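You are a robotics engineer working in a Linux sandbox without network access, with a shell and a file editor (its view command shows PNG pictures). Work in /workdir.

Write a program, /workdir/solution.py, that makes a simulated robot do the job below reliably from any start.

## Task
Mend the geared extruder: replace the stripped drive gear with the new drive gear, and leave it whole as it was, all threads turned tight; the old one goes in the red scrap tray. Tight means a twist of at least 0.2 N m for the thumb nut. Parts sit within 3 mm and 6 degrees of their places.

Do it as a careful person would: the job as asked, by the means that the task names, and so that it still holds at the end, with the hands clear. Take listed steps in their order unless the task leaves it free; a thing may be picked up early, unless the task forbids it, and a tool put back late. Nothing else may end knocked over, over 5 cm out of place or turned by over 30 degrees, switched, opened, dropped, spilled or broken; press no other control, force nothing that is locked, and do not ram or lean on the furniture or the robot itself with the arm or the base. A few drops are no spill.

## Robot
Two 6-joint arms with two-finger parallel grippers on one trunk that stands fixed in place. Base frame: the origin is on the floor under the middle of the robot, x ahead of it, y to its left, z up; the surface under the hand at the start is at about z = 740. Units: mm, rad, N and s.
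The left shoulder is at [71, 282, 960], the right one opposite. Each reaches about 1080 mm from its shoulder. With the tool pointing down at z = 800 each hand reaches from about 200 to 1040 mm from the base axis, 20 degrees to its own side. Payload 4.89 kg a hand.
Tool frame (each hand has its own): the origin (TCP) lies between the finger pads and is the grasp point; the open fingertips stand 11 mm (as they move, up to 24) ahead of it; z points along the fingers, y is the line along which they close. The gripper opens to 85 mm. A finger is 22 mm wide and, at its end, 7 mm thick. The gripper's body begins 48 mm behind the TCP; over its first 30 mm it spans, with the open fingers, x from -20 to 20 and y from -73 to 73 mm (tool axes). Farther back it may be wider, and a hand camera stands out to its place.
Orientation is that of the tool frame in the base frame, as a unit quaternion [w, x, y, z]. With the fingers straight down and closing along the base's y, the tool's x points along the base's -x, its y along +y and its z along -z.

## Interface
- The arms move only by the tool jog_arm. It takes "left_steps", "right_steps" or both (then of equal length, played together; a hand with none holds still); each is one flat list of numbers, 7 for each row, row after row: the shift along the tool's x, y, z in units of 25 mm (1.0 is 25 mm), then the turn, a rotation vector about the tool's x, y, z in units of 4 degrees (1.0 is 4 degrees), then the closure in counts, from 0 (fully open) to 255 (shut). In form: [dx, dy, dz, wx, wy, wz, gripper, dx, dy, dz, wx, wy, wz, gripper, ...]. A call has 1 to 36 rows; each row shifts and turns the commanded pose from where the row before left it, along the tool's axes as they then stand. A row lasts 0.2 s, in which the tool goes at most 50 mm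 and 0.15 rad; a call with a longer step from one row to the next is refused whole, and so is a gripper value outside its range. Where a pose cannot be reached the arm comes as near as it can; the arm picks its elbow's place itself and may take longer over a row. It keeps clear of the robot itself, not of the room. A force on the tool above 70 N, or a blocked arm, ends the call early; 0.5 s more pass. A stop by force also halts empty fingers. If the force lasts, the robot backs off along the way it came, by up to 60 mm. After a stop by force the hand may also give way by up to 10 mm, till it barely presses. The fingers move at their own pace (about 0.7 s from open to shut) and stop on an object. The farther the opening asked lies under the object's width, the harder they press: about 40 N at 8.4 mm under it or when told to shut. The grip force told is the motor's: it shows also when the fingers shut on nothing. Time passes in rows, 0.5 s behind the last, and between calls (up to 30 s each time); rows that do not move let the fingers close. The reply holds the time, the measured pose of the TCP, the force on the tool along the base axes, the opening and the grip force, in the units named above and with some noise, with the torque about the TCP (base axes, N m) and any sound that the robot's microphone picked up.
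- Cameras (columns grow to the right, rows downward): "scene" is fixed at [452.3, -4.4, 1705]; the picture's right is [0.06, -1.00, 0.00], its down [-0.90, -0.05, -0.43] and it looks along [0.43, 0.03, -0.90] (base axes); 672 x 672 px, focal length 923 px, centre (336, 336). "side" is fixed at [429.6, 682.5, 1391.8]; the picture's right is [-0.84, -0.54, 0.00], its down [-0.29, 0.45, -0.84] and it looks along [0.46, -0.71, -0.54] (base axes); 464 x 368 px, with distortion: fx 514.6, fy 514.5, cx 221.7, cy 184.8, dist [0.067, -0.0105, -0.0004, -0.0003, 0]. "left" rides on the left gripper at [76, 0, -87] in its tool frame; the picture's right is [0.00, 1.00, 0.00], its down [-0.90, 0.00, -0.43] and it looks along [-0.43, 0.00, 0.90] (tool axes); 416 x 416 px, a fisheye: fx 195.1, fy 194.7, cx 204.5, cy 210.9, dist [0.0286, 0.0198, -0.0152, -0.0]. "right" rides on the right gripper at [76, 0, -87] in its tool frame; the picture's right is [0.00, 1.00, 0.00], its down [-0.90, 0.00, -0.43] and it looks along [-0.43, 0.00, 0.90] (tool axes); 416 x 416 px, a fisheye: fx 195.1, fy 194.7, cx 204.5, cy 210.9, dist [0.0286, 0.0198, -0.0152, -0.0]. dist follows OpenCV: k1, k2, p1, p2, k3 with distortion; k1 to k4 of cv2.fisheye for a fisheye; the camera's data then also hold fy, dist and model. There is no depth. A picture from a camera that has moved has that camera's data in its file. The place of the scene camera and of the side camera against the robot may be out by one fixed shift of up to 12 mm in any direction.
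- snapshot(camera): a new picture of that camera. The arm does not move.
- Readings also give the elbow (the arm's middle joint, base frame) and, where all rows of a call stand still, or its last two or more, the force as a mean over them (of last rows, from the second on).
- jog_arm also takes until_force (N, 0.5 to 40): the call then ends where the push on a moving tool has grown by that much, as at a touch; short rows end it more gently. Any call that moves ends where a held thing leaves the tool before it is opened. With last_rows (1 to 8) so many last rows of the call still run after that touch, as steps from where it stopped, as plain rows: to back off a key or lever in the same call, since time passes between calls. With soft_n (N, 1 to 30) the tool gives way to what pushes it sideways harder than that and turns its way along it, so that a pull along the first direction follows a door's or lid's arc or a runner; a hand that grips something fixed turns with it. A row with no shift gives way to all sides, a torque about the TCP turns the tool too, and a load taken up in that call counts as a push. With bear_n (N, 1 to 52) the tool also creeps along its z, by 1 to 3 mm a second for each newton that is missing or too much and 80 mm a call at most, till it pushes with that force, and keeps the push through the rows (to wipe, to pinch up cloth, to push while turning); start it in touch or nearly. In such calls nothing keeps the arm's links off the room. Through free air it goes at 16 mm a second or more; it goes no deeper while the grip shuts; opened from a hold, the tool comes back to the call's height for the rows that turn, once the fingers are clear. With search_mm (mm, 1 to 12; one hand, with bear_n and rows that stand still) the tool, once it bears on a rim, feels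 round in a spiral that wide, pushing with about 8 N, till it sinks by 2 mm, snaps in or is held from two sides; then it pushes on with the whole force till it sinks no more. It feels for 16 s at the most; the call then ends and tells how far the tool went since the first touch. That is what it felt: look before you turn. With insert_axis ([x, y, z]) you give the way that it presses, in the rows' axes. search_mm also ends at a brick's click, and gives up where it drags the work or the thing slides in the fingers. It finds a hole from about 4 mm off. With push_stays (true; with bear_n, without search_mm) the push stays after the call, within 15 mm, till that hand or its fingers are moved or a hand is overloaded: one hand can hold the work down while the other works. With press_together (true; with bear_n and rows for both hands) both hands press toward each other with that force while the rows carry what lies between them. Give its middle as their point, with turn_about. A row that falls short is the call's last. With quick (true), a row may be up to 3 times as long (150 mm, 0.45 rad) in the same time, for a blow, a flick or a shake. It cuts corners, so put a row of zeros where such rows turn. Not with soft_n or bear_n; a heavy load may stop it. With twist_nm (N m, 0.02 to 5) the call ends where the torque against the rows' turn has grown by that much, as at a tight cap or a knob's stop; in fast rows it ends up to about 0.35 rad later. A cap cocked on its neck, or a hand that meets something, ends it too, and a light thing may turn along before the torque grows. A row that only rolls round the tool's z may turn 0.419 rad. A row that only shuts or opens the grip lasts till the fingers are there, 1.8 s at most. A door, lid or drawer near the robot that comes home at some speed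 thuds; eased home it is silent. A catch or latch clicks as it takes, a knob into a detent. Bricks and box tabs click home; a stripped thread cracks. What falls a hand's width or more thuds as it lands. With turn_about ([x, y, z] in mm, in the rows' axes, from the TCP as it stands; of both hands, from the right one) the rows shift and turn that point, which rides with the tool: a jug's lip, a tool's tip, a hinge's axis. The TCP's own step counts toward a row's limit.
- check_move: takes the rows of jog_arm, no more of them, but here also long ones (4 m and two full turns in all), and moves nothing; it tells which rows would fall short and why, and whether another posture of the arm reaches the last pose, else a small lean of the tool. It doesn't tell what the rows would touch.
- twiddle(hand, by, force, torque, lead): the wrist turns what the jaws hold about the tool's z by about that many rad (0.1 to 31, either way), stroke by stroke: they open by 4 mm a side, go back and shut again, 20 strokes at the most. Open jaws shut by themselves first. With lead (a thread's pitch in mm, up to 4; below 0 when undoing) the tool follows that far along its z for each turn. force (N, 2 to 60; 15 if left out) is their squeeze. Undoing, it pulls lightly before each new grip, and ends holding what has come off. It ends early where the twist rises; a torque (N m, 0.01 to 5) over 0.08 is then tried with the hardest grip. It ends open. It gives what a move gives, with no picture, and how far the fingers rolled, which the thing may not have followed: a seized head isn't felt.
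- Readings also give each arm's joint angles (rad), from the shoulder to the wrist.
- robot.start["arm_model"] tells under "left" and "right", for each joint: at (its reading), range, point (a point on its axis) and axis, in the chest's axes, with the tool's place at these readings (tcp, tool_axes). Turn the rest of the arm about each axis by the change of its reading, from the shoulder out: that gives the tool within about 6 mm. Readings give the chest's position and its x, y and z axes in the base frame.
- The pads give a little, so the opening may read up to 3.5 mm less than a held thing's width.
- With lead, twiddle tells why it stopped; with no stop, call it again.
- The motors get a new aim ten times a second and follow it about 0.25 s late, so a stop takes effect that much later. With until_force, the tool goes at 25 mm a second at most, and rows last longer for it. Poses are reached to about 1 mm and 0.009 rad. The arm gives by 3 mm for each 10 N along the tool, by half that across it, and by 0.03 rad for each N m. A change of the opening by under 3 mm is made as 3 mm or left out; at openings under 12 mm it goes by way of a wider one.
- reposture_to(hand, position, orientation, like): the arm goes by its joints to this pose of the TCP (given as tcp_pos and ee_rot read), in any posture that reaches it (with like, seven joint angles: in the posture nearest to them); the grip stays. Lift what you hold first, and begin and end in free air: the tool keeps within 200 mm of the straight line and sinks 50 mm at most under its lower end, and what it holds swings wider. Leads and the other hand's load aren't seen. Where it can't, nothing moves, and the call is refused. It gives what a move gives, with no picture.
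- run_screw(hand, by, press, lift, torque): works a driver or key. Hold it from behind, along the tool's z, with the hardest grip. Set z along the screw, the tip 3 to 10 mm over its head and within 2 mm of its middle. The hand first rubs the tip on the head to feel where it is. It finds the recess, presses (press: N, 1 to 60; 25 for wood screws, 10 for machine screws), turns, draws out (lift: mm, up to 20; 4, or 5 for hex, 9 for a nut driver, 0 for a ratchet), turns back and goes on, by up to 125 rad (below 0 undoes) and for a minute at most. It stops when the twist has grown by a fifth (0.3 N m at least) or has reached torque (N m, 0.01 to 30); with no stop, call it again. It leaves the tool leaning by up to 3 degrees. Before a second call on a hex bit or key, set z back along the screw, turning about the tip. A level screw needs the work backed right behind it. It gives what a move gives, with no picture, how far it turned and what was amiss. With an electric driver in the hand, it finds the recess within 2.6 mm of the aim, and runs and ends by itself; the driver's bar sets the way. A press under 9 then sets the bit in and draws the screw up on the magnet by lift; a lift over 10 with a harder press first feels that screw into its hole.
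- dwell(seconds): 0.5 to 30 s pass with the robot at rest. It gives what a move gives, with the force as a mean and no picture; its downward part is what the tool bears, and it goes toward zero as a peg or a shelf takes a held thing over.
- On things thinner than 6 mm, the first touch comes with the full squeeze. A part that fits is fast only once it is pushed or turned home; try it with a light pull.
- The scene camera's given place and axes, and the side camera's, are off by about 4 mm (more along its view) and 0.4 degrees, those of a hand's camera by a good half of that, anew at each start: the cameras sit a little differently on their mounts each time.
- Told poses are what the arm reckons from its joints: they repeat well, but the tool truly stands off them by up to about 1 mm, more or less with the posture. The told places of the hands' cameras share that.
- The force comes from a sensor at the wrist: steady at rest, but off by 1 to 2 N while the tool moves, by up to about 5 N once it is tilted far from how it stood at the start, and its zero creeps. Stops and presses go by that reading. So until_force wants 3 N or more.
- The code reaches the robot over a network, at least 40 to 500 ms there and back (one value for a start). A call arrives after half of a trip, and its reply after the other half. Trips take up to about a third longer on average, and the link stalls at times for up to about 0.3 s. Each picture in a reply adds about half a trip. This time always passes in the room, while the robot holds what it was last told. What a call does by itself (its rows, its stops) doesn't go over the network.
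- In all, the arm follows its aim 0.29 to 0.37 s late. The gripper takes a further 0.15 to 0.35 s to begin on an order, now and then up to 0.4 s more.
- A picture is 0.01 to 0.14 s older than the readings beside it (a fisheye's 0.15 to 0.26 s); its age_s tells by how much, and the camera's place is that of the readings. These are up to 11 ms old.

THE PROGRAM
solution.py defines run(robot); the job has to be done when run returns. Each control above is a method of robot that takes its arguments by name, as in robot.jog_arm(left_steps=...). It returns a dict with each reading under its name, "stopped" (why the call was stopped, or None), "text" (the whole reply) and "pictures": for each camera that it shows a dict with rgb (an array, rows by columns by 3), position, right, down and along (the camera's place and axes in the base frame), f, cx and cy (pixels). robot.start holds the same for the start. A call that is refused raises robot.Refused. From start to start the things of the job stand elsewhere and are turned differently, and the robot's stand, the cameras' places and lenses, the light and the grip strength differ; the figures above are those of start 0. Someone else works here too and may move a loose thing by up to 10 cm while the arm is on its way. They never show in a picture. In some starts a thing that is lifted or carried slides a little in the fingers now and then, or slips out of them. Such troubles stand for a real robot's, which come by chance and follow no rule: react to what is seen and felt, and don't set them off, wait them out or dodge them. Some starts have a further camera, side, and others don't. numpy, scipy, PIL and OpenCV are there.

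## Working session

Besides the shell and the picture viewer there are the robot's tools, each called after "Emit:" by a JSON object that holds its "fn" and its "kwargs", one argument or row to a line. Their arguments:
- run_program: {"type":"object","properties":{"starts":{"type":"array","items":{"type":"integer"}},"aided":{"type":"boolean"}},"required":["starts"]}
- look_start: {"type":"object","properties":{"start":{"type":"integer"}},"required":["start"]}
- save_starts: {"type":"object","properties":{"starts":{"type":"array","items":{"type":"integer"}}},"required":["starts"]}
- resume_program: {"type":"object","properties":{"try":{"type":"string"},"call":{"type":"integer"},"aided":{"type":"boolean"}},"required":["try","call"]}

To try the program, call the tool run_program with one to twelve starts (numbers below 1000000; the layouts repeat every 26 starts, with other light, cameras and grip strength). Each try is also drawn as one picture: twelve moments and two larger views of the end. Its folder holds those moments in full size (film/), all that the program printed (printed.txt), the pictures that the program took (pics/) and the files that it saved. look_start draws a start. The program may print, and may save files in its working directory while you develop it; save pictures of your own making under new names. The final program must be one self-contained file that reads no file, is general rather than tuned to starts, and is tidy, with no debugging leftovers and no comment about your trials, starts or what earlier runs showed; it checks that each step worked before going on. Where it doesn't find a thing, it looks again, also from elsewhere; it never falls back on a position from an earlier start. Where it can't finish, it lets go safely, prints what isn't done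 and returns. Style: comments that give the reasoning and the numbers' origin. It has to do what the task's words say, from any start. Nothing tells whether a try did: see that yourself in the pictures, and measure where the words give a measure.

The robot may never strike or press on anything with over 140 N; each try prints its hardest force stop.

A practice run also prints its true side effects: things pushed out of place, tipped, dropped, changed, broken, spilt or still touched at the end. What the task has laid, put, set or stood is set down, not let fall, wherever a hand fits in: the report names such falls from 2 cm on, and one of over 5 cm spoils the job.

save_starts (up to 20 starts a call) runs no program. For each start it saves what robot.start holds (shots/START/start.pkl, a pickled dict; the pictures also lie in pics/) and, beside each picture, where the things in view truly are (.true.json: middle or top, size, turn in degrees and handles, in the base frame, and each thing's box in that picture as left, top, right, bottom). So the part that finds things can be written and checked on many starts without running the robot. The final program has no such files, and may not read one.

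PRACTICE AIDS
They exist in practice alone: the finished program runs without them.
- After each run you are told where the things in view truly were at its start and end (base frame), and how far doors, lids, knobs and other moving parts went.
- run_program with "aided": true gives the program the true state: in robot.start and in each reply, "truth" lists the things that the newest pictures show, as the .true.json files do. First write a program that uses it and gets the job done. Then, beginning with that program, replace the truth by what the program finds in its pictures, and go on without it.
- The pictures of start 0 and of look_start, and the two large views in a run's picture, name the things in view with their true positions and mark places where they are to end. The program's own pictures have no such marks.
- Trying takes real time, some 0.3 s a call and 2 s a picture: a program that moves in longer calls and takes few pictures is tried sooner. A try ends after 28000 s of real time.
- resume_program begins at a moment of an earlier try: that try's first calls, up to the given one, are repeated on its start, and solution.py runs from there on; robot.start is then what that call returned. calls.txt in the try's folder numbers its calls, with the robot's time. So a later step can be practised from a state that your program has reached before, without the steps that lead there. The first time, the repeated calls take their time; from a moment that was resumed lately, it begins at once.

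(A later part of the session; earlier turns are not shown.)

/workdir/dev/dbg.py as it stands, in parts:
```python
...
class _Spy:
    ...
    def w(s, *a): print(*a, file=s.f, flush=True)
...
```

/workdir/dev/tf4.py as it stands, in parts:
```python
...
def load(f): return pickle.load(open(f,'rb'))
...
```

```bash
cd /workdir; nproc; free -g | head -2; grep -l "left the tool" -r runs/*/printed.txt runs/*/log.txt 2>/dev/null; head -5 runs/011_start0/calls.txt; python - <<'EOF'
import json
for t in json.load(open('start0/pics/000_scene.true.json')) if True else []:
    print(t)
EOF
cat dev/mock.py
```

```text
2
               total        used        free      shared  buff/cache   available
Mem:               3           0           3           0           0           3
runs/011_start11/log.txt
1 2.2 s jog_arm
2 5.9 s jog_arm
3 10.9 s jog_arm
4 11.2 s snapshot
5 12.6 s jog_arm
"""Crude kinematic mock for dry-running the program's logic."""
import sys, pickle, json, math, random, importlib.util, time
import numpy as np, cv2
from scipy.spatial.transform import Rotation
spec=importlib.util.spec_from_file_location('final','/workdir/dev/final.py'); F=importlib.util.module_from_spec(spec); sys.modules['final']=F; spec.loader.exec_module(F)
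Pose,UP,B=F.Pose,F.UP,F.BENCH
COL={'red':(190,30,30),'yellow':(220,180,20),'green':(100,170,30),'teal':(110,195,210),'navy':(35,35,110),'brown':(130,100,85)}
class P:
    def __init__(s,name,kind,pose=None,seat=None,h=None,top=0): s.name,s.kind,s.pose,s.seat,s.h,s.top=name,kind,pose,seat,h,top
class Mock:
    class Refused(Exception): pass
    def __init__(s,n,trouble=0,seed=0):
        s.rng=random.Random(seed); s.trouble=trouble
        d=pickle.load(open(f'/workdir/shots/{n}/start.pkl','rb')); s.start=d; T={}
        for c in d['pictures']:
            for t in json.load(open(f'/workdir/shots/{n}/pics/000_{c}.true.json'))['things']: T.setdefault(t['name'],t)
        g=T['gear guard']; f=lambda t:Pose.flat(*t.get('centre',t.get('top'))[:2],B,math.radians(t['yaw']))
        s.ex=P('ex',F.EXTRUDER,f(g)); s.ex0=s.ex.pose; s.sheet=T.get('leaflet')
        s.tray=P('tray',F.TRAY,f(T['red scrap tray']))
        s.new=P('new',F.NEW_GEAR,f(T['new drive gear']),[Pose.flat(0,0,50)],None,103)
        s.old=P('old',F.OLD_GEAR,None,[Pose.flat(0,0,50)],0,103); s.guard=P('guard',F.GUARD,None,[Pose.flat(0,0,79)],0,103)
        s.knob=P('knob',F.KNOB,None,[Pose.flat(0,0,90)],0,103)
        s.nuts=[P('nut%d'%i,F.NUT,None,[Pose.flat(x,0,87)],0,101) for i,x in enumerate((58,-58))]
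        s.parts=[s.tray,s.new,s.ex,s.old,s.guard,*s.nuts,s.knob]
        s.tool={};s.w={};s.held={};s.H={}; s.t=0; s.th=0; s.mz=0; s.n=0; s.pics=0; s.minsheet=1e9; s.minslack=1e9; s.log=[]; s.moved=False; s.slips=0
        for h in('left','right'):
            s.H[h]=F.Hand(None,h,d); s.tool[h]=s.H[h].pose; s.w[h]=85; s.held[h]=None
    def where(s,p): return p.pose if p.h is None else (s.ex.pose@p.seat[0]).raised(p.h)
    def support(s,p,pose):
        if p.seat:
            at=s.ex.pose@p.seat[0]
            if F.gap(at.p,pose.p)<2.5: return at.p[2]+{F.NUT:6,F.KNOB:5}.get(p.kind,0),True
        if p is not s.ex and F.headroom(np.array([[*pose.p,0]]),[(F.EXTRUDER,s.ex.pose)],0)<1e9: return B+101,False
        return (B+4 if F.gap(pose.p,s.tray.pose.p)<40 else B),False
    def drop(s,h):
        p,hold=s.held[h]; s.held[h]=None
        if p=='deck' or p.h is not None: return
        z,pin=s.support(p,p.pose)
        if p.pose.p[2]-z>5: s.log.append('fall %s %.0f'%(p.name,p.pose.p[2]-z))
        if pin: p.h=z-B-p.seat[0].p[2]
        elif z>B+50: p.pose=Pose.flat(p.pose.p[0]+70,p.pose.p[1],B,p.pose.yaw)
        else: p.pose=Pose.flat(*p.pose.p[:2],z,p.pose.yaw)
    def jog_arm(s,left_steps=None,right_steps=None,until_force=None,twist_nm=None,bear_n=None,search_mm=None):
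        h='left' if left_steps else 'right'; rows=np.array(left_steps or right_steps).reshape(-1,7); assert 1<=len(rows)<=36; stopped=None; s.n+=1; t0=s.t; s.t+=.9
        for r in rows:
            d=np.r_[r[:3]*25,np.radians(r[3:6]*4)]; assert 0<=r[6]<=255; s.t+=.2
            pure=not d[:5].any(); assert np.linalg.norm(d[:3])<=50 and np.linalg.norm(d[3:])<=(0.419 if pure else 0.15),d
            want=85.3-r[6]/3; old=s.tool[h]; T=old.nudged(d)
            if s.held[h] and want>s.w[h]+1: s.drop(h)
            if not s.held[h]:
                if abs(want-s.w[h])>3 and not d.any(): s.t+=.5
                tips=old.p+old.R[:,2]*23; w0=s.w[h]; s.w[h]=want
                if old.R[2,2]>-0.7 and want<60 and F.gap(old.p,s.ex.pose.p)<60: s.held[h]=('deck',None); s.w[h]=60.2
                for p in s.parts[::-1]:
                    q=s.where(p); k=p.kind
                    if k.grip_width and want<k.grip_width<w0 and F.gap(q.p,tips)<9 and abs(tips[2]-q.p[2]-k.grip_height)<7 and not s.held[h]:
                        s.held[h]=(p,old.inverse()@q); s.w[h]=k.grip_width; s.mz=0
            p=s.held[h][0] if s.held[h] else None; dz=T.p[2]-old.p[2]
            if isinstance(p,P):
                if p.kind is F.NUT and p.h is not None and (p.h<6.3 or d[5]>0 or dz<=1):
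                    if until_force and dz>0: stopped='touch'; break
                    p.h=min(6.35,p.h-d[5]/2/math.pi)
                    if p.h<0:
                        s.mz+=-p.h*2*math.pi*0.7; p.h=0
                        if twist_nm: stopped='twist'
                elif p.h is not None and dz<=0.5: pass
                else:
                    p.h=None; q=T@s.held[h][1]; z,pin=s.support(p,q)
                    if q.p[2]<z-0.01 and dz<0:
                        T=T.raised(z-q.p[2]); q=T@s.held[h][1]
                        if until_force: stopped='touch'
                        else: s.log.append('rammed with '+p.name)
                    p.pose=q
                    if s.trouble and q.p[2]>z+15 and s.slips<3 and s.rng.random()<s.trouble:
                        s.slips+=1; s.log.append('SLIP '+p.name); s.drop(h); s.w[h]=want; stopped='left the tool'
            elif want<1 and s.knob.h is not None and F.gap(T.p,s.ex.pose.p)<5:
                if bear_n: s.knob.h=0
                z=B+108+s.knob.h+F.tip_length(0)
                if T.p[2]<z or bear_n: T=T.raised(z-T.p[2]); stopped='touch' if until_force else None
            s.tool[h]=T; s.minslack=min(s.minslack,s.H[h].slack(T)); assert abs(s.H[h].wound_at(T))<3.03
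            balls=F.hand_balls(T,s.w[h])
            if s.sheet:
                c=np.array(s.sheet['centre']); sz=np.array(s.sheet['size']); q=(balls[:,:3]-c)@F.yawed(math.radians(s.sheet['yaw']))
                s.minsheet=min(s.minsheet,(np.linalg.norm(np.maximum(abs(q)-sz/2,0),axis=1)-balls[:,3]).min())
            if s.trouble and not s.moved:
                for q in (s.ex,s.new,s.tray):
                    if q.h is None and F.gap(q.pose.p,T.p)<90 and q is not p and T.p[2]>880 and not s.moved and s.rng.random()<.1 and q.pose.p[0]>660:
                        for _ in range(50):
                            n=Pose(q.pose.p+s.rng.uniform(40,100)*F.heading(s.rng.uniform(0,6.3)),q.pose.R@F.yawed(s.rng.uniform(-.3,.3)))
                            if np.hypot(*n.p[:2])<930 and F.headroom(F.part_balls(q.kind,n),[(o.kind,o.pose) for o in s.parts if o is not q and o.h is None],25)>1e8:
                                q.pose=n; s.moved=True; s.log.append('MOVED '+q.name)
                                if q is s.ex: s.ex0=n
                                break
            if stopped: break
        if any(x and x[0] in('deck',s.ex) for x in s.held.values()): s.th+=s.t-t0
        out={'stopped':stopped,'text':'','time_s':s.t}
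        for k,T in s.tool.items():
            x,y,z,w=Rotation.from_matrix(T.R).as_quat()
            out.update({k+'_tcp_pos':list(T.p.round(1)),k+'_ee_rot':np.round([w,x,y,z],3),k+'_gripper_width':s.w[k],k+'_wrist_force':[0,0,0],k+'_moment':[0,0,s.mz],k+'_joint angles':[0]*6+[-s.H[k].side*s.H[k].wound_at(T)]})
        return out
    def snapshot(s,camera):
        s.pics+=1; pic=dict(s.start['pictures'][camera])
        if camera in s.tool:
            T=s.tool[camera]; pic.update(position=T.place(np.array([76,0,-87.])),right=T.R@[0,1,0],down=T.R@[-.903,0,-.43],along=T.R@[-.43,0,.903])
        pic['rgb']=np.full_like(pic['rgb'],200); v=F.View(pic); S=2; im=np.full((*(v.size[::-1]*S),3),200,np.uint8)
        def poly(pose,pts,col):
            uv=v.project(pose.place(pts))
            if np.abs(uv).max()<900: cv2.fillPoly(im,[(((uv[cv2.convexHull(uv.astype(np.float32),returnPoints=False)[:,0]]+.5)*S-.5)*16).astype(np.int32)],col,shift=4)
        def prism(pose,o,col):
            top=o[:,:3]; foot=top-np.outer(o[:,6],UP)
            for a in range(0,len(o),1): poly(pose,np.array([top[a],foot[a],foot[(a+1)%len(o)],top[(a+1)%len(o)],top.mean(0)]),col)
        def ring(o): return o[np.argsort(np.arctan2(o[:,1],o[:,0]))]
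        for p in sorted(s.parts,key=lambda p:s.where(p).p[2]):
            q=s.where(p); k=F.DECK if p is s.ex else p.kind; col=COL[k.colour]
            if k is F.DECK: prism(q,ring(F.rectangle(70,30,50,8,corner=0,spacing=10)),col)
            elif k is F.TRAY: prism(q,ring(F.rectangle(55,55,28,26,corner=0,spacing=10)),col)
            elif k is F.GUARD:
                prism(q,ring(F.rectangle(70,20,8,8,corner=0,spacing=10)),col)
                for x in(-31,31):
                    for y in(-10,0,10): poly(q,F.rectangle(6.7,2.5,8,x=x,y=y,corner=0)[:,:3],(30,30,40))
            elif k is F.KNOB: prism(q,k.outline,col)
            elif k is F.NUT: prism(q,k.outline[:40],col); poly(q,k.outline[40:,:3],(90,90,90))
            else: prism(q,k.outline[40:],col); prism(q,F.circle(10,27,15),col); poly(q,k.outline[:40,:3],(30,30,30))
        pic['rgb']=cv2.GaussianBlur(cv2.resize(im,None,fx=1/S,fy=1/S,interpolation=cv2.INTER_AREA),(0,0),.6)
        cv2.imwrite('/tmp/mock.png',pic['rgb'][...,::-1])
        return {'pictures':{camera:pic}}
if __name__=='__main__':
    trouble=float(sys.argv[1]); seed=int(sys.argv[2])
    for n in map(int,sys.argv[3:]) if len(sys.argv)>3 else range(26):
        m=Mock(n,trouble,seed*100+n); t0=time.time(); lays=[]
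        old=F.Job.lay_down
        def ld(self,hand,spot): lays.append('%s%s(%.0f,%.0f)'%(hand.name[0].upper(),hand.load.kind.name.split()[-1 if 'drive' not in hand.load.kind.name else 0][:3],*spot.p[:2])+('~%.0f'%math.degrees(math.acos(min(1,-hand.aim.R[2,2]))) if hand.aim.R[2,2]>-.998 else '')); old(self,hand,spot)
        F.Job.lay_down=ld; F.print=lambda *a: m.log.append(' '.join(a)[:90]) if not a[0].startswith('The new') else None
        F.run(m); F.Job.lay_down=old
        ok=all(p.h==0 for p in (m.new,m.guard,m.knob,*m.nuts)) and m.old.h is None and F.gap(m.old.pose.p,m.tray.pose.p)<8 and F.gap(m.ex.pose.p,m.ex0.p)<45
        print(n,'OK' if ok else 'FAIL','t%.0f/%.0f calls%d pics%d cpu%.0f slack%.0f'%(m.t,m.th,m.n,m.pics,time.time()-t0,m.minslack),*([] if trouble else lays),*['\n      '+l for l in m.log],flush=True)Traceback (most recent call last):
  File "<stdin>", line 2, in <module>
FileNotFoundError: [Errno 2] No such file or directory: 'start0/pics/000_scene.true.json'
```

View /workdir/runs/011_start11/film.png

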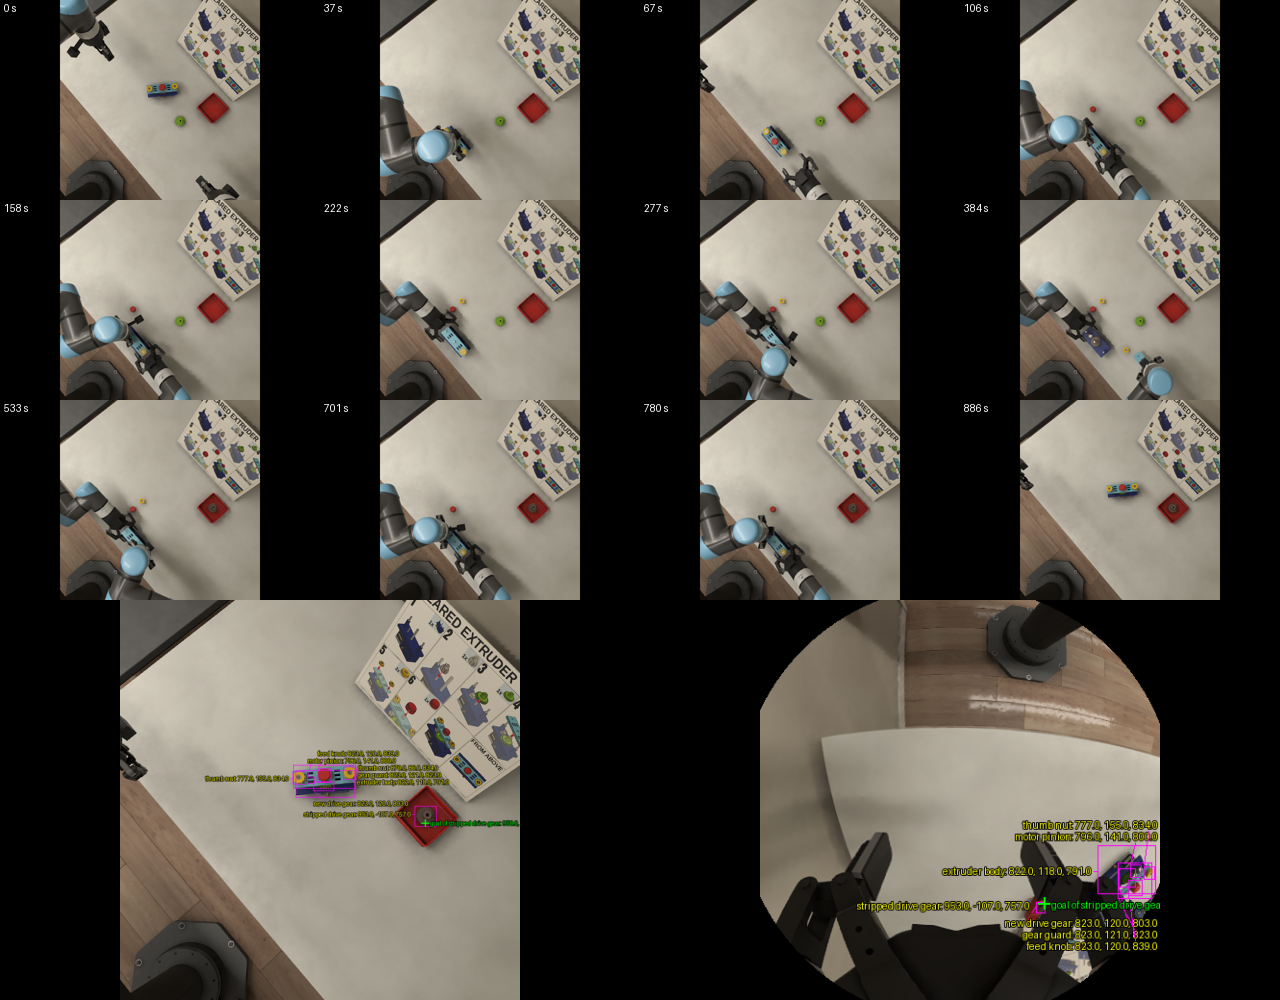

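```bash
cd /workdir; ls runs/011_start11/pics | grep png | tr '\n' ' '; cat dev/mont.py; python - <<'EOF'
import json
for t in json.load(open('shots/0/pics/000_scene.true.json'))['things']: print(t)
EOF
```

```text
000_left.png 000_right.png 000_scene.png 000_side.png 005_left.png 008_left.png 021_left.png 023_left.png 026_left.png 028_left.png 032_right.png 035_right.png 037_right.png 040_right.png 049_left.png 066_left.png 112_left.png 119_right.png 161_right.png 163_scene.png 165_left.png 172_right.png 188_right.png 199_right.png 201_right.png 206_right.png 208_right.png 217_right.png 226_right.png 228_right.png 236_right.png 245_right.png 247_right.png 249_right.png 258_right.png 269_right.png 304_right.png 311_right.png 317_left.png 325_left.png 337_left.png 380_left.png 382_left.png 390_left.png 410_left.png 416_scene.png 418_left.png 429_left.png import sys,pickle
from PIL import Image, ImageDraw
# mont.py scale cols [crop=x0,y0,x1,y1] files...
a=sys.argv[1:]; sc=float(a[0]); cols=int(a[1]); a=a[2:]; crop=None
if a[0].startswith('crop='): crop=tuple(int(v) for v in a[0][5:].split(',')); a=a[1:]
ims=[]
for f in a:
    im=Image.fromarray(pickle.load(open(f,'rb'))['pic']['rgb']) if f.endswith('.pkl') else Image.open(f).convert('RGB')
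    if crop: im=im.crop(crop)
    im=im.resize((int(im.width*sc),int(im.height*sc)),Image.LANCZOS); ImageDraw.Draw(im).text((3,3),f.split('/')[-1],fill=(255,0,255),font_size=14); ims.append(im)
w=max(i.width for i in ims);h=max(i.height for i in ims)
W=Image.new('RGB',(w*cols,h*((len(ims)+cols-1)//cols)))
for i,im in enumerate(ims): W.paste(im,(w*(i%cols),h*(i//cols)))
W.save('/tmp/m.png')
{'name': 'extruder body', 'centre': [929.0, 180.0, 791.0], 'size': [140.0, 65.0, 103.0], 'yaw': -89.0, 'tilt': 0, 'foot_top_z': [740.0, 843.0], 'box': [138, 274, 267, 344]}
{'name': 'motor pinion', 'centre': [931.0, 214.0, 800.0], 'size': [23.0, 23.0, 21.0], 'yaw': -89.0, 'tilt': 0, 'foot_top_z': [790.0, 811.0], 'box': [163, 292, 179, 307]}
{'name': 'new drive gear', 'centre': [836.0, 87.0, 753.0], 'size': [51.0, 51.0, 27.0], 'yaw': 151.0, 'tilt': 0, 'foot_top_z': [740.0, 767.0], 'box': [256, 376, 302, 421]}
{'name': 'gear guard', 'centre': [932.0, 180.0, 823.0], 'size': [140.0, 40.0, 8.0], 'yaw': -89.0, 'tilt': 0, 'foot_top_z': [819.0, 827.0], 'box': [132, 265, 264, 306]}
{'name': 'thumb nut', 'centre': [931.0, 238.0, 834.0], 'size': [27.0, 27.0, 14.0], 'yaw': -89.0, 'tilt': 0, 'foot_top_z': [827.0, 841.0], 'box': [130, 265, 158, 291]}
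{'name': 'thumb nut', 'centre': [933.0, 122.0, 834.0], 'size': [27.0, 27.0, 14.0], 'yaw': -89.0, 'tilt': 0, 'foot_top_z': [827.0, 841.0], 'box': [237, 269, 264, 295]}
{'name': 'feed knob', 'centre': [932.0, 180.0, 839.0], 'size': [30.0, 30.0, 18.0], 'yaw': -89.0, 'tilt': 0, 'foot_top_z': [830.0, 848.0], 'box': [182, 264, 212, 295]}
{'name': 'stripped drive gear', 'centre': [932.0, 180.0, 803.0], 'size': [51.0, 51.0, 27.0], 'yaw': -82.0, 'tilt': 0, 'foot_top_z': [790.0, 817.0], 'box': [179, 294, 225, 318]}
{'name': 'red scrap tray', 'top': [742.0, -95.0, 744.0], 'size': [98.0, 98.0], 'yaw': -40.0}
{'name': 'scrap tray', 'centre': [742.0, -95.0, 754.0], 'size': [110.0, 110.0, 28.0], 'yaw': -40.0, 'tilt': 0, 'foot_top_z': [740.0, 768.0], 'box': [371, 417, 492, 558]}
```

```bash
cd /workdir/runs/011_start11/pics; python ../../../dev/mont.py 1.2 3 026_left.png 161_right.png 188_right.png 247_right.png 258_right.png 382_left.png
```

```text
(no output)
```

View /tmp/m.png

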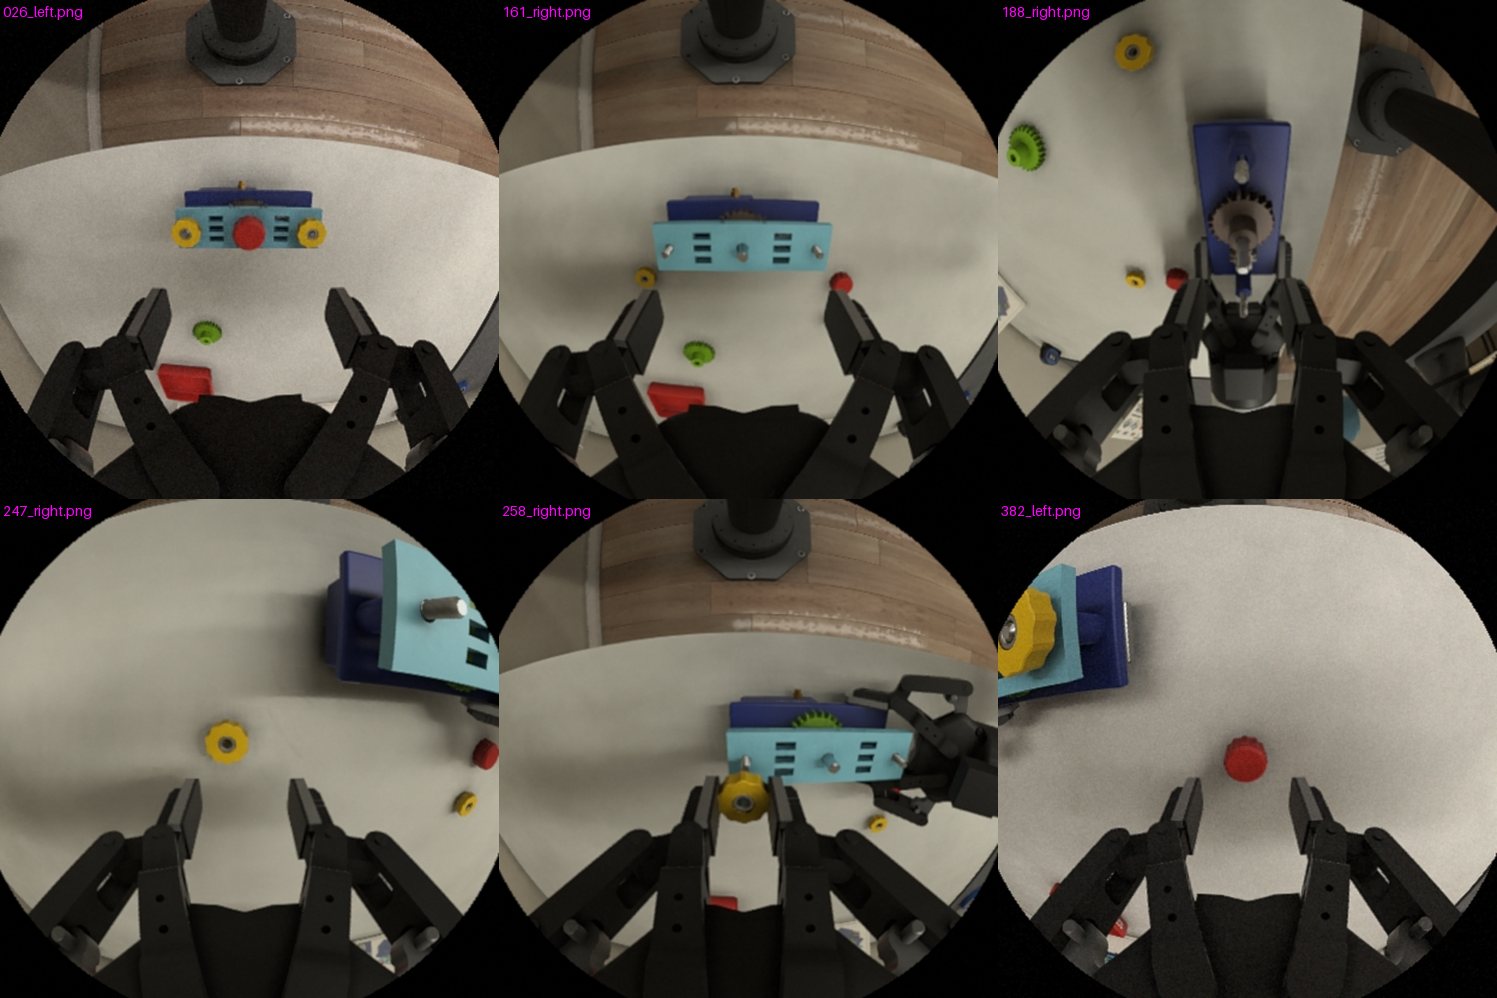

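```bash
cd /workdir; python - <<'EOF'
import re,numpy as np
seqs=[]
for s in (0,3,11,17):
    cur=[];prev=None
    for l in open(f'runs/011_start{s}/log.txt'):
        m=re.match(r'\d+ t\d+ (.) (\S+) r\d+ (\S+) y\S+ e (\S+) (\S+)',l)
        if not m: continue
        e=np.array(list(map(float,m[4].split(',')))); who=m[2]
        if 'settle' in who:
            if not cur: cur=[prev]
            cur.append(e)
        else:
            if cur: seqs.append((cur,who,e)); cur=[]
        prev=e
print(len(seqs), np.bincount([len(c)-1 for c,_,_ in seqs]))
for k in (1,2,3):
    d=np.array([c[k]-c[k-1] for c,_,_ in seqs if len(c)>k]); print('resid after corr',k,d.std(0).round(2),len(d))
F=[(c,e) for c,w,e in seqs if w.startswith('feel<reach') and len(c)==4]
for name,f in (('none',lambda c:0*c[0]),('e0',lambda c:c[0]),('e1',lambda c:c[1]),('e2',lambda c:c[2]),('e3',lambda c:c[3]),('mean01',lambda c:np.mean(c[:2],0)),('mean',lambda c:np.mean(c,0))):
    d=np.array([e-f(c) for c,e in F]); print(name,np.sqrt((d**2).mean(0)).round(2))
EOF
```

```text
106 [ 0  9  4 93]
resid after corr 1 [0.36 0.45 0.43] 106
resid after corr 2 [0.4  0.44 0.54] 97
resid after corr 3 [0.44 0.4  0.35] 93
none [0.87 0.81 0.67]
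e0 [0.48 0.39 0.63]
e1 [0.6  0.45 0.68]
e2 [0.56 0.51 0.44]
e3 [0.46 0.39 0.46]
mean01 [0.51 0.36 0.64]
mean [0.45 0.35 0.47]
```

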